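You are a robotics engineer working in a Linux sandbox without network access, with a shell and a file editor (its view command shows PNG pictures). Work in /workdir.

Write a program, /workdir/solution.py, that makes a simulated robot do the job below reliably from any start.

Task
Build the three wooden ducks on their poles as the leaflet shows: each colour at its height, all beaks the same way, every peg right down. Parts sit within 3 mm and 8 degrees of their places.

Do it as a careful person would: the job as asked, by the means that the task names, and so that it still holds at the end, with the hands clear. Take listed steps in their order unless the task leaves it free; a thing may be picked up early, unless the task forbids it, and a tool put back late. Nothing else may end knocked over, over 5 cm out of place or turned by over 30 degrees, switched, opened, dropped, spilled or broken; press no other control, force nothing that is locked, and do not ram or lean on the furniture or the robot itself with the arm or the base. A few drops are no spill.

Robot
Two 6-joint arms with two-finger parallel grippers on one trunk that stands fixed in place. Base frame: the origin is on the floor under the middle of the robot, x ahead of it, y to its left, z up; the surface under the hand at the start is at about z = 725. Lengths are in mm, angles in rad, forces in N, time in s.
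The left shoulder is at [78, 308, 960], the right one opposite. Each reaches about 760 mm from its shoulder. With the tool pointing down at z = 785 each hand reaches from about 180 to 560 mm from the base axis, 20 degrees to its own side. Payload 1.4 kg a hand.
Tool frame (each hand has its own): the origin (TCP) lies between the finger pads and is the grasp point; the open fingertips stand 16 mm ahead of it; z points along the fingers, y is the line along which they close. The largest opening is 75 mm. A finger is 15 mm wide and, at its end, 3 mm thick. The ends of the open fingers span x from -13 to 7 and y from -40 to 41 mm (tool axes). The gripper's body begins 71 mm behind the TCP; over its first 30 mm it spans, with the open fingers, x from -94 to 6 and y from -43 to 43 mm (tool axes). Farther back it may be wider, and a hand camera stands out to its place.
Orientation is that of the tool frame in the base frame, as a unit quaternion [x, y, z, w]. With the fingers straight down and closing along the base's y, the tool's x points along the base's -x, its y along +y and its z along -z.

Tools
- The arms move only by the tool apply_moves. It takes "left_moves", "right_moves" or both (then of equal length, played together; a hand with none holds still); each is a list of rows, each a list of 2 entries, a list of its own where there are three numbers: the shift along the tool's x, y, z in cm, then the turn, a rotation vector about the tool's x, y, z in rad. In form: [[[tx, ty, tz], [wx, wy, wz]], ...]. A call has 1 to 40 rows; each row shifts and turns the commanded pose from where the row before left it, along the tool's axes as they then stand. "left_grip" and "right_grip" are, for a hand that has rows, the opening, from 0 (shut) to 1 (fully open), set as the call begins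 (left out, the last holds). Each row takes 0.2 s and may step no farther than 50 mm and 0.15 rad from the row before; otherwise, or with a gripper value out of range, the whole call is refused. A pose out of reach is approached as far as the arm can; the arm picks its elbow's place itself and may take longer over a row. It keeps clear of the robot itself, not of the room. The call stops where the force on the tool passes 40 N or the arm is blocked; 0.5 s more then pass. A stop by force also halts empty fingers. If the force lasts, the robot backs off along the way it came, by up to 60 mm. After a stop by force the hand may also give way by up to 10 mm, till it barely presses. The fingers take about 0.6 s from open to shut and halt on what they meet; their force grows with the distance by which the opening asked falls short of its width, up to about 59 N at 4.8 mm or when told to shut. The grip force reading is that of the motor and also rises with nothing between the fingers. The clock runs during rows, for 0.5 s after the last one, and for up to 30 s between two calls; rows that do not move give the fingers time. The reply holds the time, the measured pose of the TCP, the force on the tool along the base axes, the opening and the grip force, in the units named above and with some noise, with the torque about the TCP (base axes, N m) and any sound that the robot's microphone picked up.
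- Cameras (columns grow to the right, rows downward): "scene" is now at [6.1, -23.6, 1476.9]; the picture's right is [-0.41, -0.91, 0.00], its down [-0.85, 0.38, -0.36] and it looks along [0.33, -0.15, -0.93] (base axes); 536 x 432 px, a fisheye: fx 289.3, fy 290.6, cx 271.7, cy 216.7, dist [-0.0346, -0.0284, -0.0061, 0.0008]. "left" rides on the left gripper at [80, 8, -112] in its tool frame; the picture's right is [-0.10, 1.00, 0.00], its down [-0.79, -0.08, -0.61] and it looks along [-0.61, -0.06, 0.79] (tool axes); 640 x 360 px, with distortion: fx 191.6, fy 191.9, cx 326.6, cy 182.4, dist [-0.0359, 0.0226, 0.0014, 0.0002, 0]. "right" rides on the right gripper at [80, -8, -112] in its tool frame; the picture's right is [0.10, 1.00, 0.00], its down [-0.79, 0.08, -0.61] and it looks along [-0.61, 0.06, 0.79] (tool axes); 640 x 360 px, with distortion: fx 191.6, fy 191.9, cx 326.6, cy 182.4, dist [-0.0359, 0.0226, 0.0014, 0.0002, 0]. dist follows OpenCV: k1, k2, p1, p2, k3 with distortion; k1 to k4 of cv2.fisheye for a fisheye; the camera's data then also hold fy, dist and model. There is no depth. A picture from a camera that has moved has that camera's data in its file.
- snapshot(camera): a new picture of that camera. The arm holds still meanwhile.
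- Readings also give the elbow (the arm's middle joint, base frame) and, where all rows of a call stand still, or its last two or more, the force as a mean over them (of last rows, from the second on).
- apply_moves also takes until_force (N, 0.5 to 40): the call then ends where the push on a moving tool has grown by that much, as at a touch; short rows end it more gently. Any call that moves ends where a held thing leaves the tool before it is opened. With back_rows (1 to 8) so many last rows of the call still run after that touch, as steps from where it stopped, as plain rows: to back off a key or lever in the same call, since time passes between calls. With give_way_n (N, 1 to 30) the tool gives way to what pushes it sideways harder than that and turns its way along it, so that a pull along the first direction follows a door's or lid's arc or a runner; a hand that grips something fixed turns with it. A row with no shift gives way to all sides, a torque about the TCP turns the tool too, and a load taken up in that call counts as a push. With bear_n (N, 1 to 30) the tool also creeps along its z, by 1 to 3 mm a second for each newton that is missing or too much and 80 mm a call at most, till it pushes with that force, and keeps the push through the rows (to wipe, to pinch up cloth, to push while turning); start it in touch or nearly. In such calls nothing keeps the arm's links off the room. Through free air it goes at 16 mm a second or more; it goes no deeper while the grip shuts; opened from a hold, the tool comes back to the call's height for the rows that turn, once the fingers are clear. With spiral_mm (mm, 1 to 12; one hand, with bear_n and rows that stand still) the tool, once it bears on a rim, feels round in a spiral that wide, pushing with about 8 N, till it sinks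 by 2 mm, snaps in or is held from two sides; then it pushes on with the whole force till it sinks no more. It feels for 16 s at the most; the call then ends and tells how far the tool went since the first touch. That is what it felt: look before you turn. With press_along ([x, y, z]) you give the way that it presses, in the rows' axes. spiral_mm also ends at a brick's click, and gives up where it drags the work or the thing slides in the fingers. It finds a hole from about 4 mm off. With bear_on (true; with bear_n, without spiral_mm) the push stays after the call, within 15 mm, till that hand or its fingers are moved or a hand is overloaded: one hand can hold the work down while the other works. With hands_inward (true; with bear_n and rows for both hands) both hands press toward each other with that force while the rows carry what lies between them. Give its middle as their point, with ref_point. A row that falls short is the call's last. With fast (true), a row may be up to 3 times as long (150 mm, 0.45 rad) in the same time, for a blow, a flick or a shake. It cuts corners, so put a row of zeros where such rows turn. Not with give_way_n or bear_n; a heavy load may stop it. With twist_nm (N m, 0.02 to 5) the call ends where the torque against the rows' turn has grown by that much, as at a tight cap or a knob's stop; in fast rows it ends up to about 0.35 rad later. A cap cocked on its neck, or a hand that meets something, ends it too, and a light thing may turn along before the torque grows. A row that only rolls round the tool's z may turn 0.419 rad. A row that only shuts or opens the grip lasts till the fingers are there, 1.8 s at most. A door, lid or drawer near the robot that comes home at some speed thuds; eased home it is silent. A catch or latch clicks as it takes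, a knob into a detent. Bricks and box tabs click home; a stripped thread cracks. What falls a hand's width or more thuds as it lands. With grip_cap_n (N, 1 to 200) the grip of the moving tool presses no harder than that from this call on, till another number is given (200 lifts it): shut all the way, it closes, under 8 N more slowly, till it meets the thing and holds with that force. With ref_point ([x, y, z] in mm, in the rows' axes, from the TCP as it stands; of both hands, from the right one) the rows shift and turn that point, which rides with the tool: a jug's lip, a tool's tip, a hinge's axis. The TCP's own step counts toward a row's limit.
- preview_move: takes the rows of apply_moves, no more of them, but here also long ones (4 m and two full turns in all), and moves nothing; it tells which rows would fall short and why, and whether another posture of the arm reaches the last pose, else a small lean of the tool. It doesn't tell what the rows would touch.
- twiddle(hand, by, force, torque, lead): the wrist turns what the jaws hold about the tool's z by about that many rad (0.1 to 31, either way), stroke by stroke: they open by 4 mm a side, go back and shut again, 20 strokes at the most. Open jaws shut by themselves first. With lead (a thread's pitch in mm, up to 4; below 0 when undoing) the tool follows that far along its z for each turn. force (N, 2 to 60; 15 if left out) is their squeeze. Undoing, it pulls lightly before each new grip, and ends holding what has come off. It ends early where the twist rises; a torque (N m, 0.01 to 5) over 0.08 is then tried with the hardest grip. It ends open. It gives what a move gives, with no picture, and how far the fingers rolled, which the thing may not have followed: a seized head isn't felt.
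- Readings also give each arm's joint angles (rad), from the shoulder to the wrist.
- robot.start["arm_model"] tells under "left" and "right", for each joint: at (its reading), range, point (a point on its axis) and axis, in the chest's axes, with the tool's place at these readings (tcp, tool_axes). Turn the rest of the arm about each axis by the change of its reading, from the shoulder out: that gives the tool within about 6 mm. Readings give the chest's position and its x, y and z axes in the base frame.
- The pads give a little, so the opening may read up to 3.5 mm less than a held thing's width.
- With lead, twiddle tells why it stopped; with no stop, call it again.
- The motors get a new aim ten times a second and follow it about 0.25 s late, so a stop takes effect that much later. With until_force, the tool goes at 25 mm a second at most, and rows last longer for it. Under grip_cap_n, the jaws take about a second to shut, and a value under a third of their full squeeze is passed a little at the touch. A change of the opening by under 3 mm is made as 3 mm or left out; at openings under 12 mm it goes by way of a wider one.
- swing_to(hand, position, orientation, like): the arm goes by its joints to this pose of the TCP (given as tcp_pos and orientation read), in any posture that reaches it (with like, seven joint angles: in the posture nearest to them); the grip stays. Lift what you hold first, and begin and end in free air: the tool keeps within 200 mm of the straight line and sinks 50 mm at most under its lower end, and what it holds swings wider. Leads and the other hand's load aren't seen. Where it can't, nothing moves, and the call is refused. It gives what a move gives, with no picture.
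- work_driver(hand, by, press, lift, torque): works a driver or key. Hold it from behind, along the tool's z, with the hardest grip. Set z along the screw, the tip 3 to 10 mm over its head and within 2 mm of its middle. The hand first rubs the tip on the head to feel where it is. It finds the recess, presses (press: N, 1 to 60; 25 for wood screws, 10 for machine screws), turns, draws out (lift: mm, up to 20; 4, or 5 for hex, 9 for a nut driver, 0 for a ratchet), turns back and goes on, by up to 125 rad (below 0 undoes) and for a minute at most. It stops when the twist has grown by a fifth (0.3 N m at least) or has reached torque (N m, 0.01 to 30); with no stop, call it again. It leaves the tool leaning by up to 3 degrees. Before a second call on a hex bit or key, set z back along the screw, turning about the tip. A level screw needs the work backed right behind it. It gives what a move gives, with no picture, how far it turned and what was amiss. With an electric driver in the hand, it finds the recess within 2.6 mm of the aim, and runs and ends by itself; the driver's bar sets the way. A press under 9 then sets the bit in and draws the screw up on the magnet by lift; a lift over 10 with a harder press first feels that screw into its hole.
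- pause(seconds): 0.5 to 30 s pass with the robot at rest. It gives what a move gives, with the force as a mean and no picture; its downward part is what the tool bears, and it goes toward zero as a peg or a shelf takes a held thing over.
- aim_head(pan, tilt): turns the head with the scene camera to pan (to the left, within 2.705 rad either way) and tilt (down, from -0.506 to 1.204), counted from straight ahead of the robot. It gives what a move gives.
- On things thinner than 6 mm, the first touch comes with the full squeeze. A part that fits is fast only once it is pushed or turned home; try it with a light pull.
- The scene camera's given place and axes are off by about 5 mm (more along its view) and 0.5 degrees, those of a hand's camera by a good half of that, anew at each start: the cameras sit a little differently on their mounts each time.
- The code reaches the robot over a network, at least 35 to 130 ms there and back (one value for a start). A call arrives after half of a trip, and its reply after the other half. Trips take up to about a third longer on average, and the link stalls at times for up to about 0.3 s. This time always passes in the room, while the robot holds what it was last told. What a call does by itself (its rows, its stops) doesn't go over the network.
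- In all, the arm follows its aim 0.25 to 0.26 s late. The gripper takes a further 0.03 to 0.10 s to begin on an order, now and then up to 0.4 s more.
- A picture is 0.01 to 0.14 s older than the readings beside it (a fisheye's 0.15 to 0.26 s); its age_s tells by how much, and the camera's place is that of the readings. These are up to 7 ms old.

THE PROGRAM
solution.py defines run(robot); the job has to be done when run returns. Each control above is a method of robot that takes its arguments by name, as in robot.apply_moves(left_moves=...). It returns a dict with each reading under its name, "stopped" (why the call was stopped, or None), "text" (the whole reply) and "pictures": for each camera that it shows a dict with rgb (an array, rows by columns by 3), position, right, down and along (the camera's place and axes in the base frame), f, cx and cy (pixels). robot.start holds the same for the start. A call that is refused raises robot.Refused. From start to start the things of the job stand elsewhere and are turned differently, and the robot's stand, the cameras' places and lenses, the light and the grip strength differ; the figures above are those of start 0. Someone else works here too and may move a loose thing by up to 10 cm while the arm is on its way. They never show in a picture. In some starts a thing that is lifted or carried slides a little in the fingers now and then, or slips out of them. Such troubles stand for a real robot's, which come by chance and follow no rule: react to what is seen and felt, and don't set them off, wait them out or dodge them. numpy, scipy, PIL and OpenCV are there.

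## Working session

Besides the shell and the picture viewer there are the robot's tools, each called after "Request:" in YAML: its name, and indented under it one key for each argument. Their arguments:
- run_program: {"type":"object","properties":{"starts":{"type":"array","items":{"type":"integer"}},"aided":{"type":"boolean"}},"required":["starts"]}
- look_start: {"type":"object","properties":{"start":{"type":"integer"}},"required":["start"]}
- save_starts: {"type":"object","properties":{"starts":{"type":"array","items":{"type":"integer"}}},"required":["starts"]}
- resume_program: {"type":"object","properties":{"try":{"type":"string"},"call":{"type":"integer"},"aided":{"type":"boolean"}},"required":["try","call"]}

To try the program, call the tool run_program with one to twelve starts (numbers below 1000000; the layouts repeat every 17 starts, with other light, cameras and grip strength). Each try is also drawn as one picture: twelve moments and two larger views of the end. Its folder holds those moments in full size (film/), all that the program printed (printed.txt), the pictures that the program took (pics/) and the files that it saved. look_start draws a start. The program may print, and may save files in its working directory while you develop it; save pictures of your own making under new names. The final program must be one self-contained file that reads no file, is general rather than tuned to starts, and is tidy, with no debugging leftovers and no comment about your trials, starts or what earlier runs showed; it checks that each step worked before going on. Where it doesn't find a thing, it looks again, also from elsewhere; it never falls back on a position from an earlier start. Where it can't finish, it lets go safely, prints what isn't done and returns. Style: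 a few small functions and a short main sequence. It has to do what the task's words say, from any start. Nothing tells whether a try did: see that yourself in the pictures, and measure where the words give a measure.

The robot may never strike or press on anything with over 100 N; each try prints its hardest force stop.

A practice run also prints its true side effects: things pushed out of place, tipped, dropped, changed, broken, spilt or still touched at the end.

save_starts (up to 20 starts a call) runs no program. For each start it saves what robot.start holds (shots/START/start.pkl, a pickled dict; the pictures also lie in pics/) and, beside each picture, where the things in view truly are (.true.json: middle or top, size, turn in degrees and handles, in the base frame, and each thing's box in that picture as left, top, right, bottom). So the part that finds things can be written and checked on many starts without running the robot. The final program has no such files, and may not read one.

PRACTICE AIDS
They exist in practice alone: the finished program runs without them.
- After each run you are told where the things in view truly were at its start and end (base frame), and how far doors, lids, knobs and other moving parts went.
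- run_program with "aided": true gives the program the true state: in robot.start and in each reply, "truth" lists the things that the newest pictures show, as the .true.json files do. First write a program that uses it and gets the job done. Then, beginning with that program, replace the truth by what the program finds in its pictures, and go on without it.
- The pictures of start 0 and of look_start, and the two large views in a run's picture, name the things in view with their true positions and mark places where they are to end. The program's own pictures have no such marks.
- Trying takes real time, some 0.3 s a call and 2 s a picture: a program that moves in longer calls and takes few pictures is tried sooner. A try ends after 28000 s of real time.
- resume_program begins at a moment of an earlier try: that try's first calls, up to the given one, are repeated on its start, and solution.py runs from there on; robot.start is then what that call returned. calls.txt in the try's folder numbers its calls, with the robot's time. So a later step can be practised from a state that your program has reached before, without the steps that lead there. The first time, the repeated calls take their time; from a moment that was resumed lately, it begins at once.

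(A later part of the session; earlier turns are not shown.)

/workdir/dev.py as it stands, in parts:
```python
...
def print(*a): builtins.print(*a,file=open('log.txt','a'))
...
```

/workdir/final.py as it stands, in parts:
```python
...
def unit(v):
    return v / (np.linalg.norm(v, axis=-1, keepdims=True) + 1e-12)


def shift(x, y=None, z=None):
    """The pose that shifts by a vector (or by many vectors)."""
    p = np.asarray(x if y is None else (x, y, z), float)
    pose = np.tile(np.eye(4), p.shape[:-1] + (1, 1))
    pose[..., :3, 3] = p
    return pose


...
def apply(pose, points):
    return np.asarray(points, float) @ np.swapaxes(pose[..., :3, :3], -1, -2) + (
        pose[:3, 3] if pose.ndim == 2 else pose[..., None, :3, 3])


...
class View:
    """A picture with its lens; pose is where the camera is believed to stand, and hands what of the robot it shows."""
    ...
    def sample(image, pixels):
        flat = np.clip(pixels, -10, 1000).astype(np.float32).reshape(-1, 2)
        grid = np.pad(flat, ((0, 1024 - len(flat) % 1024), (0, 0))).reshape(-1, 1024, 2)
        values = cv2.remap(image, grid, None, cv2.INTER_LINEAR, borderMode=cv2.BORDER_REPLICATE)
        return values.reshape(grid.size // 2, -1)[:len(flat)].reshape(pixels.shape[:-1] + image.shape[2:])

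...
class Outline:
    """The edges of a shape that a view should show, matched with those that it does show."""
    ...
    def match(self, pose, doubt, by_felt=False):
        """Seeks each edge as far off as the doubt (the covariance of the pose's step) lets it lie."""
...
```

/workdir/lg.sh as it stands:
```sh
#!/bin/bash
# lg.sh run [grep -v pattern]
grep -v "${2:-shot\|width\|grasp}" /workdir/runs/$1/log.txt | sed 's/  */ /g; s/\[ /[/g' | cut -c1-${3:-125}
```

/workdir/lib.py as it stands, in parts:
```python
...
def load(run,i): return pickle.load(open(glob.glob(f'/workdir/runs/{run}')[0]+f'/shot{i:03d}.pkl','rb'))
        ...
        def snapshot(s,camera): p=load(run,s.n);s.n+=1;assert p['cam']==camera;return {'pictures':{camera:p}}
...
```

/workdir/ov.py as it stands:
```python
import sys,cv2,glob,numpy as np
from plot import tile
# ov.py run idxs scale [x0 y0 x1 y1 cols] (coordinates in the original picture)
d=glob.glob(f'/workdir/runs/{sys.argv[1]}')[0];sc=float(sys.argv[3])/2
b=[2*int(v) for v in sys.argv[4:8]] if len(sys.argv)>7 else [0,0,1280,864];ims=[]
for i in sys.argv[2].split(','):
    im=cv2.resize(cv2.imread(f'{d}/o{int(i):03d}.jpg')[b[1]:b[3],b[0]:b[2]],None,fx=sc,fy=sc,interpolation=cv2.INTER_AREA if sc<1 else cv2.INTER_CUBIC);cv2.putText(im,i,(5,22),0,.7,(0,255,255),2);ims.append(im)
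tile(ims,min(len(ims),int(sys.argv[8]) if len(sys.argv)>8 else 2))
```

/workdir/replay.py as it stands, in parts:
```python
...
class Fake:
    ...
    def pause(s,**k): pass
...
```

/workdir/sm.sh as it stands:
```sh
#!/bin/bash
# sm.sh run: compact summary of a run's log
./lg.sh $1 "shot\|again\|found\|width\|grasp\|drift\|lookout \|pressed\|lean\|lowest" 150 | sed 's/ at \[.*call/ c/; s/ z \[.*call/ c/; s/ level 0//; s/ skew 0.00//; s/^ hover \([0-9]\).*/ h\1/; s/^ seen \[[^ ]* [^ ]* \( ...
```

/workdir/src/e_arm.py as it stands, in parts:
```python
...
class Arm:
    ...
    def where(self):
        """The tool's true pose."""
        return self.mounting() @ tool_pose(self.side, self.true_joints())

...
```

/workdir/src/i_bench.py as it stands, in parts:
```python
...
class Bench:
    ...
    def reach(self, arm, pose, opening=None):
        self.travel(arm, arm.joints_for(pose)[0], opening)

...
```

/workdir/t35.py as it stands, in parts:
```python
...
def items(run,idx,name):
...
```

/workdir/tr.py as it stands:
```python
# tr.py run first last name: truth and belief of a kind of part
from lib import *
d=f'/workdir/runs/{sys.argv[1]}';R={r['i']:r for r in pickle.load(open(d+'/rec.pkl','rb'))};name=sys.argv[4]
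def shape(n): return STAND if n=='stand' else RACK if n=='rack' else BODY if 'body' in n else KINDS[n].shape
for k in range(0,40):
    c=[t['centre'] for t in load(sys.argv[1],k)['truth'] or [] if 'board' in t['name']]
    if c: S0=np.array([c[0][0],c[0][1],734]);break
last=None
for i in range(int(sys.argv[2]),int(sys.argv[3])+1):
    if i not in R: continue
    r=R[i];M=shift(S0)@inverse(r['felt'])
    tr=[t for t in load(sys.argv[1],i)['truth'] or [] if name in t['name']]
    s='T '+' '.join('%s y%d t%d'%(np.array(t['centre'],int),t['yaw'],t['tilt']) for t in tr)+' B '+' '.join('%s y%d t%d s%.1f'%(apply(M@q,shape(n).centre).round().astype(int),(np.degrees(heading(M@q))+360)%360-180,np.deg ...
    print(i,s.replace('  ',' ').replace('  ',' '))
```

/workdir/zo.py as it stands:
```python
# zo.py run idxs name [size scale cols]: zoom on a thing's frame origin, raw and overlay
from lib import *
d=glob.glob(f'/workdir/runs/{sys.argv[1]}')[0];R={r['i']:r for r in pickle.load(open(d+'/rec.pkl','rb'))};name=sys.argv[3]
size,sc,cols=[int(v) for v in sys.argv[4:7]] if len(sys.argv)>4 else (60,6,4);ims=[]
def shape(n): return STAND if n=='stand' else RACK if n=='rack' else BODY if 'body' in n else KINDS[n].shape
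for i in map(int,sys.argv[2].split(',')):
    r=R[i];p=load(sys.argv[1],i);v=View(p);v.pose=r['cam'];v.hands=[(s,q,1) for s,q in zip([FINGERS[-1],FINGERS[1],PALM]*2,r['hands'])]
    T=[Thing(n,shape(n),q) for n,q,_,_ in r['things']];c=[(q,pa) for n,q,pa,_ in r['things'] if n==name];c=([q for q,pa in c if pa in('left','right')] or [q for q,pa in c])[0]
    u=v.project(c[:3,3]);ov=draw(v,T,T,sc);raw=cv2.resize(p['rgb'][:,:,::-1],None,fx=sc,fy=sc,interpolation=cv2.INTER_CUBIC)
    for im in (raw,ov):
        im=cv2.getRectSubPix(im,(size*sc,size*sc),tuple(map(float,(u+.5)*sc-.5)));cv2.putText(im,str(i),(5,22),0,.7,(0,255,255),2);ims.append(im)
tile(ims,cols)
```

View /workdir/v/a.png

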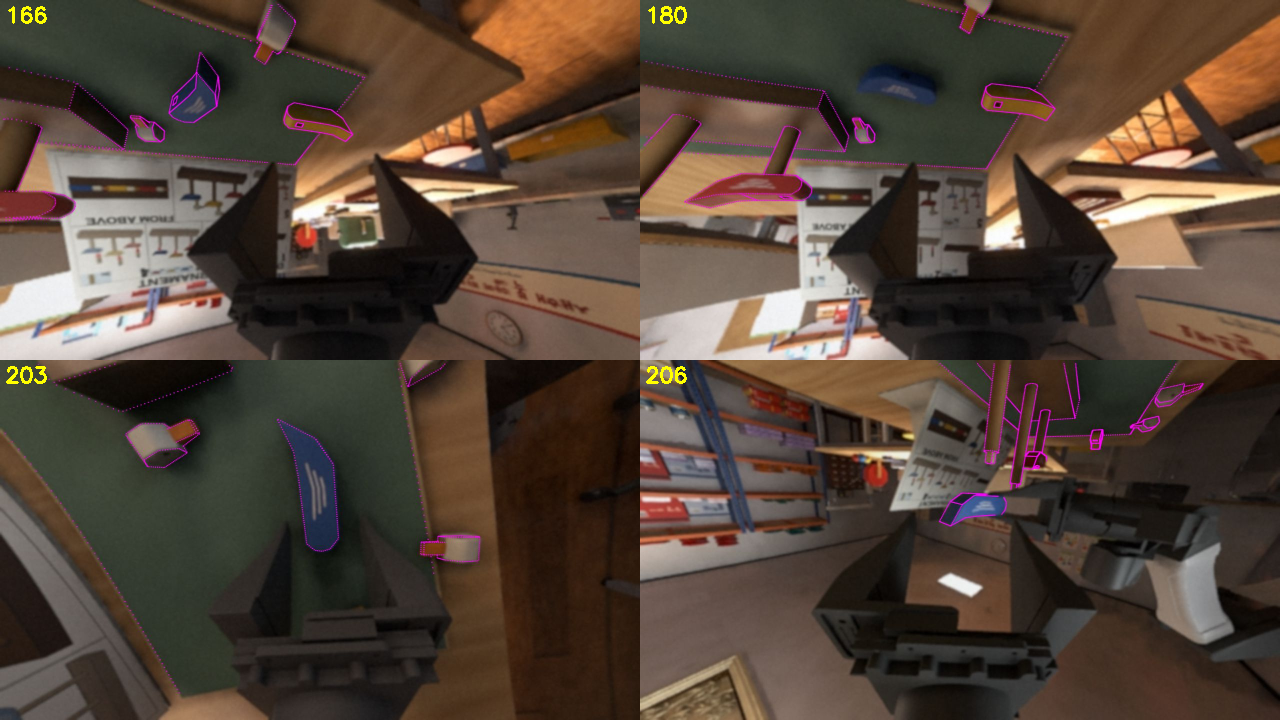

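```bash
cd /workdir; cat src/c_view.py src/d_map.py
```

```text
# ---------------------------------------------------------------- pictures

def ramp(value, low, high):
    return np.clip((value - low) / (high - low), 0, 1)


class View:
    """A picture with its lens; pose is where the camera is believed to stand, and hands what of the robot it shows."""

    def __init__(self, picture, camera=None, hands=()):
        self.camera, self.hands = camera, list(hands)
        self.image = cv2.GaussianBlur(np.asarray(picture["rgb"], np.float32), (0, 0), 0.6)
        self.pose = shift(picture["position"])
        self.pose[:3, :3] = Rotation.from_matrix(np.array([picture[k] for k in ("right", "down", "along")]).T).as_matrix()
        self.focal, self.middle = np.array([picture["f"], picture["fy"]]), np.array([picture["cx"], picture["cy"]])
        self.dist, self.fisheye = np.array(picture["dist"], float), picture["model"] == "fisheye"
        red, green, blue = np.moveaxis(cv2.GaussianBlur(self.image, (0, 0), 0.6), -1, 0)
        self.green = np.clip(np.minimum(green - red, 1.5 * (green - blue)) / (green + red + 15), -0.12, 0.06)

    def edge_maps(self):
        """For each of eight directions, how much more edge runs that way near a pixel than all round it."""
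        down, right = np.gradient(self.image, axis=(0, 1))
        normals = [(-np.sin(a), np.cos(a)) for a in np.arange(8) * np.pi / 8]
        slopes = np.array([np.linalg.norm(right * np.float32(x) + down * np.float32(y), axis=2) for x, y in normals])
        steepest, maps = slopes.max(0), []
        for slope, (x, y) in zip(slopes, normals):
            beside = [cv2.warpAffine(slope, np.array([[1, 0, k * x], [0, 1, k * y]]), slope.shape[::-1]) for k in (-1, 1)]
            ridge = np.sqrt(ramp(slope, 1.5, 14)) * (slope >= np.maximum(*beside)) * (slope > 0.94 * steepest)
            near = cv2.GaussianBlur(cv2.dilate(ridge.astype(np.float32), np.ones((3, 3))), (0, 0), 0.7)
            maps.append(near - 0.7 * cv2.blur(near, (21, 21)))
        return np.array(maps, np.float32)

    def project(self, points, pose=np.eye(4)):
        """The pixels of points that are given in a pose's frame; those behind the camera fall outside."""
        p, k = apply(inverse(self.pose) @ pose, points), self.dist
        x, y = (p[..., i] / np.maximum(p[..., 2], 1e-3) for i in (0, 1))
        r2 = x * x + y * y + 1e-12
        if self.fisheye:
            t = np.arctan(np.sqrt(r2))
            gain = t * (1 + t ** 2 * (k[0] + t ** 2 * (k[1] + t ** 2 * (k[2] + t ** 2 * k[3])))) / np.sqrt(r2)
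            return np.stack([x * gain, y * gain], -1) * self.focal + self.middle
        r2 = np.minimum(r2, 20)
        gain = 1 + r2 * (k[0] + r2 * (k[1] + r2 * k[4])) + 2 * k[2] * y + 2 * k[3] * x
        return np.stack([x * gain + k[3] * r2, y * gain + k[2] * r2], -1) * self.focal + self.middle

    def shows(self, pixels, border=3):
        return ((pixels > border) & (pixels < np.array(self.image.shape[1::-1]) - 1 - border)).all(-1)

    @staticmethod
    def sample(image, pixels):
        flat = np.clip(pixels, -10, 1000).astype(np.float32).reshape(-1, 2)
        grid = np.pad(flat, ((0, 1024 - len(flat) % 1024), (0, 0))).reshape(-1, 1024, 2)
        values = cv2.remap(image, grid, None, cv2.INTER_LINEAR, borderMode=cv2.BORDER_REPLICATE)
        return values.reshape(grid.size // 2, -1)[:len(flat)].reshape(pixels.shape[:-1] + image.shape[2:])

    def clear(self, points, blockers):
        """Which points of the room lie in the picture and behind none of the (shape, pose, margin) blockers."""
        clear = self.shows(self.project(points))
        for shape, pose, margin in blockers:
            if clear.any():
                into = inverse(pose)
                clear[clear] = ~shape.hides(apply(into, points[clear]), apply(into, self.pose[:3, 3]), margin)
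        return clear

    def find_edges(self, pixels, normals, reach):
        """How far along each normal the likeliest edge lies, and how distinct it is (0 to 1)."""
        steps = np.arange(-np.ceil(2 * reach.max()) - 2, np.ceil(2 * reach.max()) + 2.1) / 2
        line = pixels[:, None] + steps[:, None] * normals[:, None]
        beside = 0.8 * normals[:, None, ::-1] * (-1, 1)
        profile = sum(self.sample(self.image, line + k * beside) for k in (-1, 0, 1)) / 3
        slope, steps = np.linalg.norm(profile[:, 2:] - profile[:, :-2], axis=2), steps[2:-2]
        before, here, after = slope[:, :-2], slope[:, 1:-1], slope[:, 2:]
        near = (abs(steps) <= reach[:, None] + 0.25) * np.exp(-(steps / reach[:, None]) ** 2)
        merit = ((here >= after) & (here > before)) * np.sqrt(here) * near
        best = np.arange(len(pixels)), merit.argmax(1)
        a, b, c = before[best], here[best], after[best]
        offset = steps[best[1]] + np.clip((a - c) / np.minimum(a - 2 * b + c, -1e-6), -1, 1) / 4
        return offset, (merit[best] > 0) * ramp(b, 2.5, 12.5)

    def find_felt_edges(self, pixels, normals, reach, inward):
        """The same for edges that have the felt on one side; inward is 1 where it lies against the normal."""
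        steps = np.arange(-np.ceil(reach.max()) - 3, np.ceil(reach.max()) + 3.1)
        green = self.sample(self.green, pixels[:, None] + inward * steps[:, None] * normals[:, None])
        fall = ramp(np.minimum(green[:, :-6], green[:, 1:-5]), -0.015, 0.015) * (green[:, 2:-4] - green[:, 4:-2])
        best = (fall * np.exp(-0.5 * (steps[3:-3] / reach[:, None]) ** 2)).argmax(1)
        return inward * steps[3:-3][best], ramp(fall[np.arange(len(best)), best], 0.02, 0.06)


class Outline:
    """The edges of a shape that a view should show, matched with those that it does show."""

    def __init__(self, view, shape, pose, blockers, pegs_only=False):
        self.view, self.shape, self.eye = view, shape, apply(inverse(pose), view.pose[:3, 3])
        index, point, rim = shape.edges_seen(self.eye)
        clear = view.clear(apply(pose, shape.point[index]), blockers)
        if pegs_only:
            clear &= abs(point[:, 2] - shape.centre[2]) > np.ptp(shape.pieces[0][:, 2]) / 2 + 0.3
        self.index, self.point, self.rim = index[clear], point[clear], rim[clear]

    def match(self, pose, doubt, by_felt=False):
        """Seeks each edge as far off as the doubt (the covariance of the pose's step) lets it lie."""
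        shape, index = self.shape, self.index
        along = shape.along[index]
        probes = [0 * X, X, Y, Z, along, shape.n1[index] + shape.n2[index]]
        pixels, *moves = self.view.project(np.array([self.point + 0.01 * p for p in probes]), pose)
        *by_axis, tangent, outward = [(m - pixels) * 100 for m in moves]
        normals = unit(tangent[:, ::-1] * (-1, 1))
        normals *= np.where((normals * outward).sum(1) < 0, -1, 1)[:, None]
        self.normals, pull = normals, np.array([(m * normals).sum(1) for m in by_axis]).T
        self.rows = np.c_[pull, np.cross(self.point, pull)]
        self.reach = np.clip(1.3 + 2.5 * np.sqrt(abs((self.rows @ doubt) * self.rows).sum(1)), 0, 30)
        self.length = np.minimum(np.linalg.norm(tangent, axis=1) / 1.5, 1)
        if by_felt:
            self.offset, found = self.view.find_felt_edges(pixels, normals, self.reach + 2, 1 if shape is FELT else -1)
            self.found = found * self.rim
        else:
            self.offset, self.found = self.view.find_edges(pixels, normals, self.reach)

    def shown(self):
        """The weight of each edge point, the outline's the most, and as much of it as the picture shows in its place."""
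        weight = self.length * np.where(self.rim, 1, 0.3)
        return weight, weight * self.found * ramp(abs(self.offset), 1.1, 0.6)

    def score(self):
        """The share of the edges that the picture shows in their places; each direction counts alike."""
        weight, shown = self.shown()
        share = shown.sum() / (weight.sum() + 2)
        have, whole = (np.linalg.det((self.normals.T * w) @ self.normals + 2 * k * np.eye(2)) for w, k in ((shown, share), (weight, 1)))
        return np.sqrt(abs(have) / whole)

    def equations(self, step, depth_bias):
        """Six equations of unit noise for the pose's step, with outliers and the picture's biases left out."""
        noise = 0.35 + 0.25 * (self.reach - 1.3)
        miss = self.offset - self.rows @ step
        weight = self.found * self.length / (1 + (miss / (1.2 * noise)) ** 2) ** 2 / noise ** 2
        table = np.c_[self.rows, self.offset, self.rows, self.rim, self.rows[:, :3] @ (self.eye - self.shape.centre)]
        normal = table.T @ (table * weight[:, None])
        bias = np.r_[[0.12] * 3, [0.12 / self.shape.radius + 0.0005] * 3, 0.25, depth_bias + 1e-4]
        normal = normal[:7, :7] - normal[:7, 7:] @ np.linalg.solve(normal[7:, 7:] + np.diag(bias ** -2), normal[7:, :7])
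        root = np.linalg.cholesky(normal[:6, :6] + 1e-5 * np.eye(6))
        return root.T, np.linalg.solve(root, normal[:6, 6])

# ---------------------------------------------------------------- what is known about the room

class Thing:
    """A rigid thing whose pose is given in the frame of its parent: the room, an arm or another thing.

    blur: how far beyond its shape it may hide other things; misses: how often in a row it was not seen in its place."""

    def __init__(self, name, shape, pose=None, parent=None, blur=-0.05):
        self.name, self.shape, self.pose, self.parent, self.blur = name, shape, pose, parent, blur
        self.slot, self.misses = None, 0

    def correct(self, step):
        self.pose = self.pose @ step_pose(step)

    def locate(self, size):
        """Its pose in the room, and how that follows from the filter's state."""
        pose, follows = self.parent.locate(size) if self.parent else (np.eye(4), np.zeros((6, size)))
        pose = pose @ self.pose
        if self.slot:
            follows[:, self.slot] += adjoint(pose)
        return pose, follows

    def depth_bias(self, camera):
        """The share by which its size in a picture may mislead about its distance."""
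        return 0.0

    def where(self):
        return self.parent.where() @ self.pose if self.parent else self.pose

    def middle(self):
        return apply(self.where(), self.shape.centre)


class Belief:
    """A Kalman filter over the poses of the things and the errors of the arms and their cameras."""

    def __init__(self):
        self.cov, self.members = np.zeros((0, 0)), []

    def reset(self, member, spread, frame=np.eye(4)):
        """Enters a member, or forgets what ties it to the others."""
        if member.slot is None:
            member.slot = slice(len(self.cov), len(self.cov) + len(spread))
            self.cov = block_diag(self.cov, np.eye(len(spread)))
            self.members.append(member)
        self.cov[member.slot], self.cov[:, member.slot] = 0, 0
        self.loosen(member, spread, frame)

    def loosen(self, member, spread, frame=np.eye(4)):
        """Adds doubt; that of a thing may be given in another frame, by its pose in the thing's own."""
        root = np.diag(spread) if len(spread) > 6 else adjoint(frame) * spread
        self.cov[member.slot, member.slot] += root @ root.T

    def fade(self, index, keep, spread):
        """Lets passing errors lose their memory."""
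        self.cov[index] *= keep
        self.cov[:, index] *= keep
        self.cov[index, index] += (1 - keep ** 2) * spread ** 2

    def correct(self, change):
        for member in self.members:
            if member.pose is not None:
                member.correct(change[member.slot])

    def seen_from(self, camera, thing):
        """A thing's pose, and how its step as seen from a camera follows from the state."""
        pose, follows = thing.locate(len(self.cov))
        return pose, adjoint(inverse(pose)) @ (follows - camera.locate(len(self.cov))[1])

    def hang(self, thing, parent):
        """Gives a thing another parent, keeping what is known."""
        pose, link = self.seen_from(parent, thing)
        thing.pose, thing.parent = inverse(parent.where()) @ pose, parent
        self.cov[thing.slot] = link @ self.cov
        self.cov[:, thing.slot] = self.cov @ link.T

    def spin(self, thing, twin):
        """Gives a rod's frame a turn that leaves its shaft in its place."""
        thing.pose, link = thing.pose @ twin, adjoint(inverse(twin))
        self.cov[thing.slot] = link @ self.cov[thing.slot]
        self.cov[:, thing.slot] = self.cov[:, thing.slot] @ link.T

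    def copy(self):
        """The state as it is now, for restore."""
        return self.cov.copy(), [dict(vars(member)) for member in self.members]

    def restore(self, state):
        self.cov = state[0].copy()
        for member, values in zip(self.members, state[1]):
            vars(member).update(values)

    def absorb(self, views, things, solids, by_felt=False):
        """Fits the state to the edges in pictures, which the solids may hide; gives the things' outlines."""
        total, outlines, refused = np.zeros(len(self.cov)), {}, set()
        for stage, share in enumerate((1, 0.4, 0.15, 0.05, 0.01, 0, 0, 0)):
            for view in views:
                view.pose = view.camera.where()
            if stage in (0, 2, 5):
                blockers = {t: (t.shape, t.where(), t.blur) for t in solids}
                outlines = {(v, t): Outline(v, t.shape, t.where(), v.hands + [blockers[s] for s in solids if s is not t])
                            for v in views for t in things}
            links = {(v, t): self.seen_from(v.camera, t) for (v, t), o in outlines.items() if len(o.index) > 8}
            for key, (pose, link) in links.items():
                outlines[key].match(pose, share * link @ self.cov @ link.T, by_felt)
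                if stage >= 5 and not by_felt and outlines[key].score() < 0.4:
                    refused.add(key)
            used = [(outlines[v, t], link, t.depth_bias(v.camera)) for (v, t), (_, link) in links.items() if (v, t) not in refused]
            change = np.zeros(len(total))
            for _ in range(3):
                parts = [(*outline.equations(link @ change, bias), link) for outline, link, bias in used]
                rows = np.vstack([a @ link for a, _, link in parts] + [0 * total])
                gain = np.linalg.solve(rows @ self.cov @ rows.T + np.eye(len(rows)), rows @ self.cov).T
                change = gain @ (np.concatenate([b for _, b, _ in parts] + [[0]]) + rows @ total) - total
            self.correct(change)
            total += change
        for view in views:
            view.pose = view.camera.where()
        self.cov -= (0.97 if by_felt else 1) * gain @ rows @ self.cov
        self.cov = (self.cov + self.cov.T) / 2
        return {thing: [outlines[v, t] for v, t in links if t is thing] for thing in things}


def agreement(outlines):
    """How well pictures show a thing's edges in their places (0 to 1); nan where they show too little of it."""
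    weights = [np.sqrt(o.length.sum()) * (o.length.sum() > 15) for o in outlines]
    return np.average([o.score() for o in outlines], weights=weights) if any(weights) else np.nan
```

```bash
cd /workdir; python3 zo.py 036_start44 287,288,289,290 "short pole" 110 2 4; cat t47.py; cat lib.py
```

```text
from lib import *
import lib
lib.note=print
for i in map(int,sys.argv[2].split(',')):
    b,(arms,w,k)=load_state(sys.argv[1],i);b0=[p.where() for p in w];sc=b.look(arms,*w,**k)
    print(i,[(p.name,'%.2f'%sc[p],'%.0f deg'%np.degrees(np.linalg.norm(step_between(q,p.where())[3:]))) for p,q in zip(w,b0)])
import glob,sys,pickle,builtins,os,time
sys.path.insert(0,'/workdir')
for f in sorted(glob.glob('/workdir/src/*.py')): exec(compile(open(f).read(),f,'exec'))
np.set_printoptions(precision=2,suppress=True,linewidth=190)
from plot import *
def log(*a): builtins.print(*a,file=open('log.txt','a'))
def draw(view,things,solids,sc=2):
    im=cv2.resize(np.clip(view.image[:,:,::-1],0,255).astype(np.uint8),None,fx=sc,fy=sc,interpolation=cv2.INTER_CUBIC).copy()
    for t in things:
        o=Outline(view,t.shape,t.where(),view.hands*(t.name!='finger')+[(s.shape,s.where(),s.blur) for s in solids if s is not t])
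        for u in (view.project(o.point,t.where())+.5)*sc-.5: cv2.circle(im,tuple(np.round(u*16).astype(int)),9,(255,0,255) if t.name!='finger' else (0,255,255),-1,cv2.LINE_AA,4)
    return im
def load(run,i): return pickle.load(open(glob.glob(f'/workdir/runs/{run}')[0]+f'/shot{i:03d}.pkl','rb'))
import io
def _reg():
    r={n:v for n,v in globals().items() if isinstance(v,Shape)}
    for n,k in KINDS.items(): r['K'+n]=k;r['S'+n]=k.shape
    for s in FINGERS: r['F%d'%s]=FINGERS[s]
    return r
def dump_state(b,extra,path):
    ids={id(v):n for n,v in _reg().items()};ids[id(b.robot)]='robot'
    class P(pickle.Pickler):
        def persistent_id(s,o): return 'view' if isinstance(o,View) else ids.get(id(o))
    P(open(path,'wb')).dump((b,extra))
def load_state(run,i):
    """the builder just before shot i, and (arms, watched, options) of that look; the robot gives the saved shots"""
    class R:
        n=i;calls=0
        def snapshot(s,camera): p=load(run,s.n);s.n+=1;assert p['cam']==camera;return {'pictures':{camera:p}}
    reg=dict(_reg(),robot=R(),view=None)
    class U(pickle.Unpickler):
        def persistent_load(s,k): return reg[k]
    return U(open(glob.glob(f'/workdir/runs/{run}')[0]+f'/st{i:03d}.pkl','rb')).load()
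```

View /workdir/v/a.png

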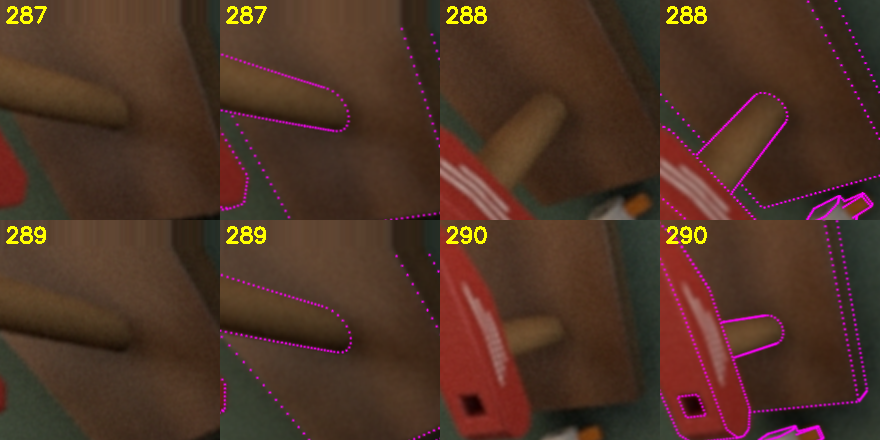

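```bash
cd /workdir; python3 tr.py 036_start44 241 252 "yellow body" | cut -c1-150; grep -B3 "shot 243 " runs/036_start44/log.txt; python3 tr.py 036_start44 203 214 "blue body" | cut -c1-150; grep -B4 "shot 206 " runs/036_start44/log.txt | cut -c1-150; python3 zo.py 036_start44 242,243,244,246 "yellow body" 110 2 4
```

```text
241 T B [528 184 751] y63 t0 s1.0
242 T B [526 184 751] y63 t0 s0.8
243 T B [523 273 795] y152 t119 s0.5
244 T B [532 295 799] y-138 t120 s0.6
245 T B [529 298 768] y-139 t120 s0.6
246 T B [526 297 752] y-127 t60 s0.8
247 T B [545 280 745] y-140 t90 s0.0
248 T B [545 280 745] y-140 t90 s0.1
249 T B 
250 T B 
251 T B 
252 T B [517 305 745] y-129 t89 s0.8
    shot 242 l [-0.1 -0.3 -0.2] felt 0.95 stand 0.68 yellow b 0.85 t 0.3
TO 16 cost 2.9 [530.95 277.52 745.44] z [ 0.39  0.78 -0.49] call 575
      again yellow body 0.28 -> 0.51 30 -> 69
    shot 243 l [ 0.2 -0.7 -0.5] felt 0.91 yellow b 0.51 t 0.5
203 T B [536 171 744] y-101 t88 s0.6
204 T B [536 171 744] y-101 t89 s0.8
205 T B [535 171 744] y-101 t88 s0.6
206 T B [ 616 -170 928] y-73 t0 s0.8
207 T B [ 616 -170 928] y-73 t0 s0.8
208 T B 
209 T B 
210 T B [524 198 791] y71 t90 s0.6
211 T B [524 197 763] y69 t90 s0.6
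212 T B [523 197 746] y69 t90 s0.6
213 T B [523 197 745] y70 t90 s0.6
214 T B [523 197 745] y70 t90 s0.6
  lookout [-106.91 -204.21   33.79] own [-141.02  -10.11   17.97]
      again stand 0.37 -> 0.37 72 -> 72
      again blue body 0.25 -> 0.77 76 -> 210
      again middle pole 0.66 -> 0.67 211 -> 219
    shot 206 rl [ 0.6 -3.8 -0.4] [-0.3  0.1 -3.2] felt 0.92 stand 0.37 middle p 0.66 blue bod 0.77 t 3.7
```

View /workdir/v/a.png

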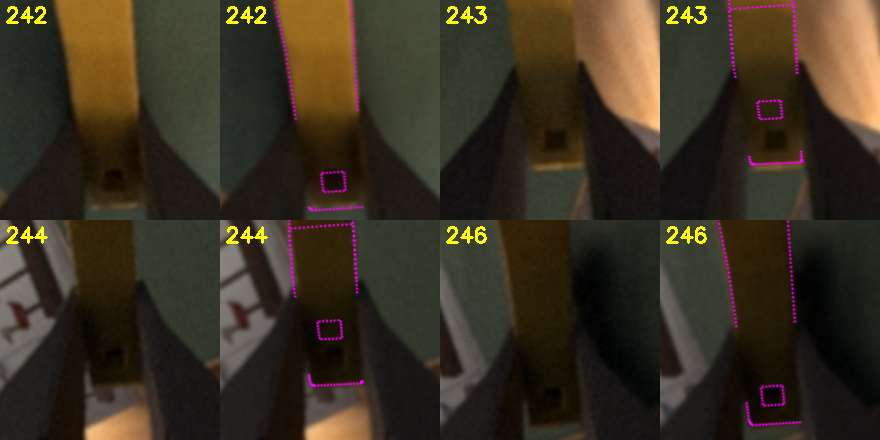

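```bash
cd /workdir; cat > t48.py <<'E'
from lib import *
import lib
SH={n:k.shape for n,k in KINDS.items()};SH.update(stand=STAND,rack=RACK)
def shape(n): return SH['body' if 'body' in n else n]
rng=np.random.default_rng(1)
data=[]
def fe(self,pixels,normals,reach):
    steps = np.arange(-np.ceil(2 * reach.max()) - 2, np.ceil(2 * reach.max()) + 2.1) / 2
    line = pixels[:, None] + steps[:, None] * normals[:, None]
    beside = 0.8 * normals[:, None, ::-1] * (-1, 1)
    profile = sum(self.sample(self.image, line + k * beside) for k in (-1, 0, 1)) / 3
    slope, steps = np.linalg.norm(profile[:, 2:] - profile[:, :-2], axis=2), steps[2:-2]
    before, here, after = slope[:, :-2], slope[:, 1:-1], slope[:, 2:]
    near = (abs(steps) <= reach[:, None] + 0.25) * np.exp(-(steps / reach[:, None]) ** 2)
    merit = ((here >= after) & (here > before)) * np.sqrt(here) * near
    best = np.arange(len(pixels)), merit.argmax(1)
    a, b, c = before[best], here[best], after[best]
    offset = steps[best[1]] + np.clip((a - c) / np.minimum(a - 2 * b + c, -1e-6), -1, 1) / 4
    self.last=(b*(merit[best]>0),profile.mean((1,2)))
    return offset, (merit[best] > 0) * ramp(b, 2.5, 12.5)
View.find_edges=fe
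for run in sorted(glob.glob('runs/03[56]_*')):
    run=run[5:];rec=pickle.load(open(f'runs/{run}/rec.pkl','rb'))[:280]
    for r in rec[4::9]:
        v=View(load(run,r['i']));v.pose=r['cam']
        d=np.linalg.norm(v.image[:,2:]-v.image[:,:-2],axis=2)/2;g=v.image.mean(2)[:,1:-1]
        grain=[np.percentile(d[m],25) if m.sum()>2000 else np.nan for m in (g<45,(g>45)&(g<90),(g>90)&(g<200))]
        hands=[(s,p,1) for s,p in zip([FINGERS[-1],FINGERS[1],PALM]*2,r['hands'])]
        for k,(n,pose,par,sc) in enumerate(r['things']):
            if np.linalg.norm(pose[:3,3]-v.pose[:3,3])>330 or n=='rack': continue
            bl=hands+[(shape(m),p,-.05) for j,(m,p,_,_) in enumerate(r['things']) if j!=k]
            for wrong in (0,1):
                P=shift(wrong*unit(rng.normal(size=3))*rng.uniform(8,30))@pose
                o=Outline(v,shape(n),P,bl)
                if len(o.index)<=8: continue
                o.match(P,np.zeros((6,6)))
                if o.length.sum()>15: data.append(dict(run=run,i=r['i'],name=n,wrong=wrong,b=v.last[0],light=v.last[1],offset=o.offset,w=o.length*np.where(o.rim,1,.3),n=o.normals,grain=grain,g=np.percentile(d,25)))
pickle.dump(data,open('v/edges.pkl','wb'))
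E
time python3 t48.py; cat > t49.py <<'E'
import pickle,numpy as np
np.set_printoptions(precision=2,suppress=True,linewidth=190)
ramp=lambda v,a,b:np.clip((v-a)/(b-a),0,1)
D=pickle.load(open('v/edges.pkl','rb'))
def score(d,f):
    w=d['w'];s=w*f(d)*ramp(abs(d['offset']),1.1,.6);share=s.sum()/(w.sum()+2);n=d['n']
    h,t=(np.linalg.det((n.T*x)@n+2*k*np.eye(2)) for x,k in((s,share),(w,1)));return np.sqrt(abs(h)/t)
F={'base':lambda d:ramp(d['b'],2.5,12.5),
   'sqrt':lambda d:ramp(d['b']*np.maximum(np.sqrt(110/(d['light']+10)),1),2.5,12.5),
   'lin':lambda d:ramp(d['b']*np.maximum(140/(d['light']+20),1),2.5,12.5),
   'lin2':lambda d:ramp((d['b']-2.2)*np.maximum(140/(d['light']+10),1),0,10),
   'low':lambda d:ramp(d['b'],2.5,7),}
for run in sorted({d['run'] for d in D}):
    R=[d for d in D if d['run']==run]
    print(run.ljust(12),np.nanmedian([d['grain'] for d in R],0),' | '.join('%.2f %.2f / %.2f'%(*np.percentile([score(d,f) for d in R if not d['wrong']],(10,50)),np.percentile([score(d,f) for d in R if d['wrong']],90)) for f in F.values()))
for k,f in F.items():
    a=np.array([score(d,f) for d in D if not d['wrong']]);b=np.array([score(d,f) for d in D if d['wrong']])
    print(k,'right<.25 %.3f <.55 %.3f <.68 %.3f  wrong>.25 %.3f >.4 %.3f >.55 %.3f auc %.4f'%((a<.25).mean(),(a<.55).mean(),(a<.68).mean(),(b>.25).mean(),(b>.4).mean(),(b>.55).mean(),(a[:,None]>b).mean()))
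E
python3 t49.py 2>&1 | grep -v Warn
```

```text
035_start1   [0.81 0.84 0.95] 0.62 0.84 / 0.31 | 0.62 0.85 / 0.31 | 0.63 0.86 / 0.33 | 0.63 0.86 / 0.33 | 0.66 0.86 / 0.34
035_start12  [0.85 0.95 0.98] 0.43 0.77 / 0.28 | 0.43 0.78 / 0.30 | 0.45 0.79 / 0.31 | 0.45 0.79 / 0.31 | 0.45 0.80 / 0.34
035_start2   [0.79 0.86 0.9 ] 0.52 0.78 / 0.26 | 0.58 0.80 / 0.27 | 0.59 0.82 / 0.29 | 0.59 0.82 / 0.28 | 0.59 0.82 / 0.29
035_start3   [0.61 0.65 0.75] 0.52 0.73 / 0.26 | 0.52 0.74 / 0.26 | 0.54 0.77 / 0.27 | 0.54 0.76 / 0.27 | 0.55 0.77 / 0.29
035_start4   [0.83 0.95 0.91] 0.61 0.80 / 0.33 | 0.62 0.82 / 0.33 | 0.64 0.83 / 0.36 | 0.64 0.84 / 0.35 | 0.65 0.84 / 0.37
035_start5   [0.71 0.75 0.81] 0.42 0.82 / 0.35 | 0.43 0.83 / 0.35 | 0.44 0.84 / 0.36 | 0.44 0.84 / 0.36 | 0.47 0.85 / 0.38
035_start8   [0.54 0.58 0.69] 0.48 0.78 / 0.28 | 0.51 0.80 / 0.29 | 0.51 0.81 / 0.31 | 0.51 0.82 / 0.32 | 0.52 0.83 / 0.33
036_start1   [0.84 0.85 0.98] 0.49 0.80 / 0.32 | 0.49 0.82 / 0.32 | 0.49 0.84 / 0.33 | 0.49 0.84 / 0.33 | 0.50 0.84 / 0.35
036_start12  [0.87 0.98 0.95] 0.55 0.80 / 0.33 | 0.57 0.81 / 0.34 | 0.60 0.82 / 0.34 | 0.60 0.82 / 0.35 | 0.60 0.82 / 0.38
036_start34  [0.74 1.01 0.85] 0.49 0.79 / 0.24 | 0.54 0.80 / 0.25 | 0.57 0.81 / 0.27 | 0.57 0.81 / 0.28 | 0.59 0.82 / 0.30
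036_start41  [0.96 0.98 1.08] 0.52 0.79 / 0.29 | 0.54 0.82 / 0.31 | 0.56 0.83 / 0.34 | 0.55 0.83 / 0.32 | 0.55 0.83 / 0.34
036_start43  [0.6  0.82 0.69] 0.58 0.82 / 0.29 | 0.59 0.83 / 0.30 | 0.60 0.85 / 0.32 | 0.59 0.85 / 0.32 | 0.60 0.85 / 0.34
036_start44  [0.71 0.72 0.83] 0.35 0.61 / 0.18 | 0.48 0.70 / 0.20 | 0.54 0.75 / 0.26 | 0.50 0.73 / 0.23 | 0.50 0.71 / 0.22
036_start45  [0.49 0.78 0.58] 0.54 0.82 / 0.27 | 0.55 0.83 / 0.27 | 0.55 0.84 / 0.30 | 0.55 0.84 / 0.30 | 0.59 0.85 / 0.33
036_start48  [0.56 0.53 0.62] 0.58 0.79 / 0.27 | 0.60 0.81 / 0.28 | 0.61 0.82 / 0.29 | 0.62 0.82 / 0.29 | 0.62 0.83 / 0.31
036_start49  [0.6  0.73 0.74] 0.60 0.80 / 0.25 | 0.60 0.82 / 0.26 | 0.64 0.83 / 0.28 | 0.64 0.83 / 0.27 | 0.67 0.84 / 0.31
base right<.25 0.035 <.55 0.133 <.68 0.274  wrong>.25 0.151 >.4 0.026 >.55 0.005 auc 0.9808
sqrt right<.25 0.032 <.55 0.112 <.68 0.236  wrong>.25 0.168 >.4 0.027 >.55 0.005 auc 0.9814
lin right<.25 0.030 <.55 0.097 <.68 0.209  wrong>.25 0.213 >.4 0.036 >.55 0.005 auc 0.9806
lin2 right<.25 0.030 <.55 0.099 <.68 0.208  wrong>.25 0.201 >.4 0.034 >.55 0.005 auc 0.9809
low right<.25 0.029 <.55 0.099 <.68 0.197  wrong>.25 0.249 >.4 0.047 >.55 0.008 auc 0.9797
real	0m57.342s
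user	0m48.562s
sys	0m1.105s
```

```bash
cd /workdir; ./sm.sh 036_start48 200 | tail -24 | head -14; n=$(grep -n "is not where" runs/036_start48/log.txt | head -1 | cut -d: -f1); sed -n "$((n-8)),$((n+26))p" runs/036_start48/log.txt | sed 's/  */ /g; s/\[ /[/g' | grep -v "width\|DEV" | cut -c1-130
```

```text
P red body right cost 0.7 c 166 TO 0 0.6 h2 S-11.44 OK0.84
P blue body left cost 3.1 level 1 c 200 TO 11 2.9
P blue body left cost 0.7 c 224 TO 0 0.4 h1 S-10.62 OK0.83
P yellow body left cost 3.0 level 1 c 257 TO 103 4.5
P yellow body left cost 3.2 level 1 c 280 TO 21 3.5
P yellow body left cost 0.8 c 302 TO 0 0.6 h1 s s s S0.94 h4 s s s S1.06 h1 S-10.78 OK0.78
P neck left cost 0.1 c 361 TO 0 0.1 h1 S-9.04 OK0.76
P neck right cost 1.1 c 392 TO 0 0.7 h1 S-9.11 OK0.81
P neck right cost 1.1 c 423
  MISHAP the neck is not where it was call 432 LOST neck
  MISHAP the neck cannot be brought to its place call 444 roll neck 12 1.11 -> 1.36
  MISHAP the neck cannot be brought to its place call 449
  MISHAP the neck cannot be brought to its place call 454
  MISHAP the neck cannot be brought to its place call 459
 after 0.81 [0.03 0.06 0.24 0. 0.06 2.13]
PICK neck right cost 1.1 level 0 skew 0.00 at [2.88 -10.76 28.8 ] z [0.13 0.81 -0.57] call 423
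 shot 182 r [2. 0.8 1.9] felt 0.87 stand 0.91 neck 0.83 t 0.8
 shot 183 r [0.5 -2.3 0.3] felt 0.93 stand 0.86 neck 0.76 t 0.5
 shot 184 r [0.1 -1.2 0.1] felt 0.89 stand 0.93 neck 0.71 t 0.5
 grasp miss [-0.11 -0.11 -2.07] [0.05 0.06 0.27]
 again neck 0.09 -> 0.08 12 -> 6
 shot 185 r [0.2 -0.2 0.1] felt 0.80 stand 0.81 neck 0.09 t 0.9
MISHAP the neck is not where it was call 432
 again neck 0.01 -> 0.05 1 -> 8
 shot 186 r [2.1 1.3 1.2] felt 0.99 neck 0.01 t 0.4
 again neck 0.01 -> 0.02 0 -> 1
 shot 187 r [1. 0.7 0.8] felt 1.00 stand 0.73 neck 0.01 t 1.1
 LOST neck
 shot 188 r [-0.3 1.4 -0.3] felt 0.95 stand 0.78 t 0.5
 shot 189 r [-0.2 -0.6 0.9] felt 0.97 stand 0.87 t 0.5
 shot 190 r [2.4 1.1 -0.6] felt 1.00 stand 0.70 t 0.3
 found neck 0.77 [556.57 -186.66 749.44] 0.42
MISHAP the neck cannot be brought to its place call 444
 roll neck 12 1.11 -> 1.36
 shot 191 r [-1.4 1.1 -0.2] felt 0.97 stand 0.79 neck 0.76 t 0.5
 shot 192 r [1.6 1.7 0.2] felt 1.00 stand 0.88 neck 0.84 t 0.6
MISHAP the neck cannot be brought to its place call 449
 again stand 0.66 -> 0.67 93 -> 93
 shot 193 r [0.6 1.8 0.1] felt 1.00 stand 0.66 neck 0.79 t 0.8
 shot 194 r [-1. 0.2 -0.2] felt 0.99 stand 0.72 neck 0.76 t 0.7
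MISHAP the neck cannot be brought to its place call 454
 shot 195 r [0. -1.7 0. ] felt 0.97 stand 0.73 neck 0.81 t 0.6
 shot 196 r [0.7 -0.8 0.5] felt 0.98 stand 0.83 neck 0.75 t 0.7
MISHAP the neck cannot be brought to its place call 459
 shot 197 r [-0.3 1.8 0.7] felt 1.00 stand 0.75 neck 0.74 t 0.5
 shot 198 r [0. 0.8 0.7] felt 1.00 stand 0.77 neck 0.69 t 0.7
MISHAP the neck cannot be brought to its place call 464
 shot 199 r [1.2 -1.7 -0.3] felt 0.97 stand 0.83 neck 0.73 t 0.7
 shot 200 r [0.8 0.1 0.4] felt 1.00 stand 0.89 neck 0.78 t 0.5
```

```bash
cd /workdir; python3 ov.py 036_start48 183,184,185,191 1.0
```

```text
(no output)
```

View /workdir/v/a.png

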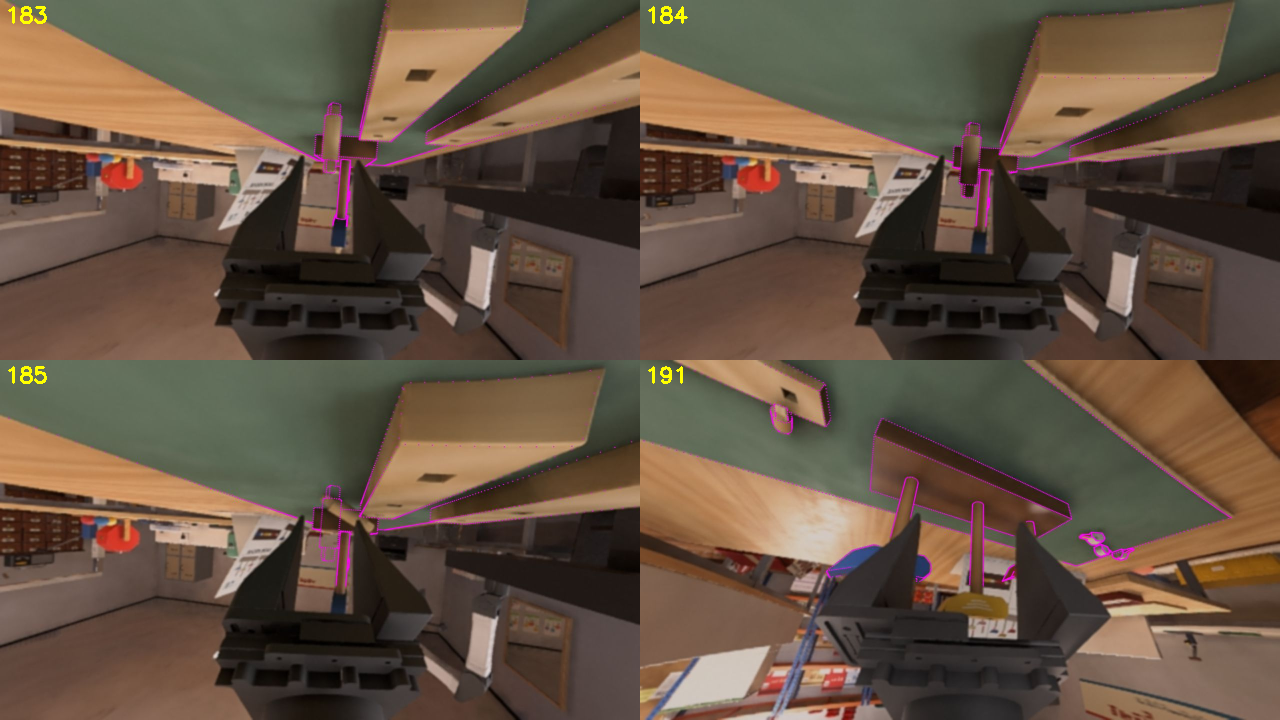

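```bash
cd /workdir; cp -r src bak/src6; cat > solution.py <<'E'
import numpy as np
from scipy.spatial.transform import Rotation
def run(robot):
    def show(tag,r):
        print(tag,r['time_s'],r['left_width'],r['left_grasp_force'],r['left_tcp_pos'],r['stopped'],[l for l in r['text'].split('\n') if 'heard' in l])
    def truth():
        s=robot.snapshot(camera='right')
        print([(t.get('name'),t.get('middle')) for t in s.get('truth',[]) if 'head' in str(t.get('name'))])
    r=robot.pause(seconds=2);show('pause',r);truth()
    up=Rotation.from_quat(r['left_orientation']).inv().apply([0,0,0.45])
    for k in range(3):
        r=robot.apply_moves(left_moves=[[up.tolist(),[0,0,0]]]*5);show('lift',r);truth()
        if r['stopped']: break
E
```

```text
(no output)
```

Request:
resume_program:
  try: "036_start1"
  call: 666
  aided: true

```text
start 1: the program ran to its end; ended at 1659 s after 4 calls; force stops 0; side effects: none; picture: runs/037_start1/film.png
truly, at the start (base frame, mm): short pole middle [500.0, -245.0, 783.0], turned -90.0 degrees; red duck body middle [463.0, 44.0, 750.0], turned -131.0 degrees; duck neck middle [474.0, -93.0, 762.0], turned -97.0 degrees; duck head middle [616.0, 323.0, 743.0], turned -15.0 degrees; long pole middle [500.0, -305.0, 813.0], turned -90.0 degrees; yellow duck body middle [558.0, 440.0, 750.0], turned -177.0 degrees; duck neck middle [467.0, -330.0, 762.0], turned -125.0 degrees; duck head middle [445.0, 453.0, 734.0], turned -104.0 degrees; middle pole middle [500.0, -185.0, 798.0], turned -90.0 degrees; blue duck body middle [489.0, 355.0, 750.0], turned 115.0 degrees; duck neck middle [652.0, -248.0, 762.0], turned -47.0 degrees; duck head middle [440.0, 145.0, 738.0], turned -27.0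 degrees; walnut stand middle [610.0, 35.0, 749.0], turned -90.0 degrees; duck kit board middle [600.0, 35.0, 736.0], turned -90.0 degrees
truly, at the end (base frame, mm): short pole middle [606.0, 131.0, 799.0], turned -89.0 degrees; red duck body middle [606.0, 125.0, 850.0], turned -89.0 degrees; duck neck middle [606.0, 151.0, 876.0], turned 2.0 degrees; duck head middle [472.0, 2.0, 743.0], turned 100.0 degrees; long pole middle [608.0, 34.0, 829.0], turned -89.0 degrees; yellow duck body middle [608.0, 28.0, 910.0], turned -89.0 degrees; duck neck middle [608.0, 53.0, 936.0], turned -89.0 degrees; duck head middle [606.0, 160.0, 903.0], turned -88.0 degrees; middle pole middle [610.0, -63.0, 814.0], turned -89.0 degrees; blue duck body middle [610.0, -70.0, 880.0], turned -89.0 degrees; duck neck middle [610.0, -44.0, 906.0], turned 1.0 degrees; duck head middle [609.0, -34.0, 933.0], turned -90.0 degrees; walnut stand middle [608.0, 34.0, 749.0], turned -89.0 degrees; duck kit board middle [600.0, 35.0, 736.0], turned -90.0 degrees; wooden ducks leaflet middle [893.0, 281.0, 858.0], turned -92.0 degrees
truly, parts that move: ginger sweet carton back flap turns from 0 (shut) to 108 (open) degrees: 106 at the start, 106 to 106 on the way, 106 at the end; ginger sweet carton left flap turns from 0 (shut) to 108 (open) degrees: 100 at the start, 100 to 100 on the way, 100 at the end
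pause 1657.3 0.0 41.1 [605.2, 67.0, 981.4] None ['heard: thud']
[('duck head', None), ('duck head', None), ('duck head', None)]
lift 1658.4 0.0 41.2 [605.4, 67.5, 981.8] stopped in row 1 (left hand): the held thing left the tool; the commanded pose is now the measured one []
[('duck head', None), ('duck head', None), ('duck head', None)]
```

```bash
cd /workdir; cat > solution.py <<'E'
import numpy as np
from scipy.spatial.transform import Rotation
def run(robot):
    def show(tag,r):
        print(tag,r['time_s'],r['left_width'],r['left_grasp_force'],r['left_tcp_pos'],r['stopped'],[l for l in r['text'].split('\n') if 'heard' in l])
    print(robot.start.get('time_s'),robot.start.get('left_width'))
    r=robot.apply_moves(left_moves=[[[0,0,0],[0,0,0]]],left_grip=0,grip_cap_n=15);show('cap',r)
    for k in range(8):
        r=robot.pause(seconds=0.5);show('pause',r)
        if r['left_width']<20: break
E
```

```text
(no output)
```

Request:
resume_program:
  try: "036_start1"
  call: 666
  aided: true

```text
start 1: the program ran to its end; ended at 1664 s after 9 calls; force stops 0; side effects: sotdae head0 is still touched; picture: runs/038_start1/film.png
truly, at the start (base frame, mm): short pole middle [500.0, -245.0, 783.0], turned -90.0 degrees; red duck body middle [463.0, 44.0, 750.0], turned -131.0 degrees; duck neck middle [474.0, -93.0, 762.0], turned -97.0 degrees; duck head middle [616.0, 323.0, 743.0], turned -15.0 degrees; long pole middle [500.0, -305.0, 813.0], turned -90.0 degrees; yellow duck body middle [558.0, 440.0, 750.0], turned -177.0 degrees; duck neck middle [467.0, -330.0, 762.0], turned -125.0 degrees; duck head middle [445.0, 453.0, 734.0], turned -104.0 degrees; middle pole middle [500.0, -185.0, 798.0], turned -90.0 degrees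; blue duck body middle [489.0, 355.0, 750.0], turned 115.0 degrees; duck neck middle [652.0, -248.0, 762.0], turned -47.0 degrees; duck head middle [440.0, 145.0, 738.0], turned -27.0 degrees; walnut stand middle [610.0, 35.0, 749.0], turned -90.0 degrees; duck kit board middle [600.0, 35.0, 736.0], turned -90.0 degrees
truly, at the end (base frame, mm): short pole middle [606.0, 131.0, 799.0], turned -89.0 degrees; red duck body middle [606.0, 124.0, 850.0], turned -89.0 degrees; duck neck middle [606.0, 150.0, 876.0], turned 2.0 degrees; duck head middle [608.0, 67.0, 974.0], turned -89.0 degrees; long pole middle [608.0, 34.0, 829.0], turned -89.0 degrees; yellow duck body middle [608.0, 27.0, 910.0], turned -89.0 degrees; duck neck middle [607.0, 53.0, 936.0], turned -89.0 degrees; duck head middle [606.0, 160.0, 903.0], turned -88.0 degrees; middle pole middle [610.0, -63.0, 814.0], turned -89.0 degrees; blue duck body middle [610.0, -70.0, 880.0], turned -89.0 degrees; duck neck middle [610.0, -44.0, 906.0], turned 1.0 degrees; duck head middle [609.0, -34.0, 933.0], turned -90.0 degrees; walnut stand middle [608.0, 34.0, 749.0], turned -89.0 degrees; duck kit board middle [600.0, 35.0, 736.0], turned -90.0 degrees; wooden ducks leaflet middle [893.0, 281.0, 858.0], turned -92.0 degrees
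1654.7 41.0
cap 1655.5 41.8 16.5 [605.2, 67.2, 981.4] None []
pause 1656.6 41.8 16.7 [605.1, 67.2, 981.2] None []
pause 1657.7 41.8 16.4 [605.1, 67.1, 981.1] None []
pause 1658.8 41.8 16.8 [605.1, 67.0, 981.0] None []
pause 1660.0 41.8 16.6 [605.0, 66.9, 980.9] None []
pause 1661.1 41.8 16.7 [605.0, 66.9, 980.9] None []
pause 1662.2 41.8 16.4 [605.0, 66.8, 980.8] None []
pause 1663.3 41.8 17.1 [605.1, 66.7, 980.5] None []
pause 1664.4 41.8 16.7 [605.1, 66.6, 980.5] None []
```

```bash
cd /workdir; sed -i 's/grip_cap_n=15/grip_cap_n=55/' solution.py; python3 zo.py 036_start1 275,277,279,281,283 head 80 4 4 >/dev/null
```

```text
(no output)
```

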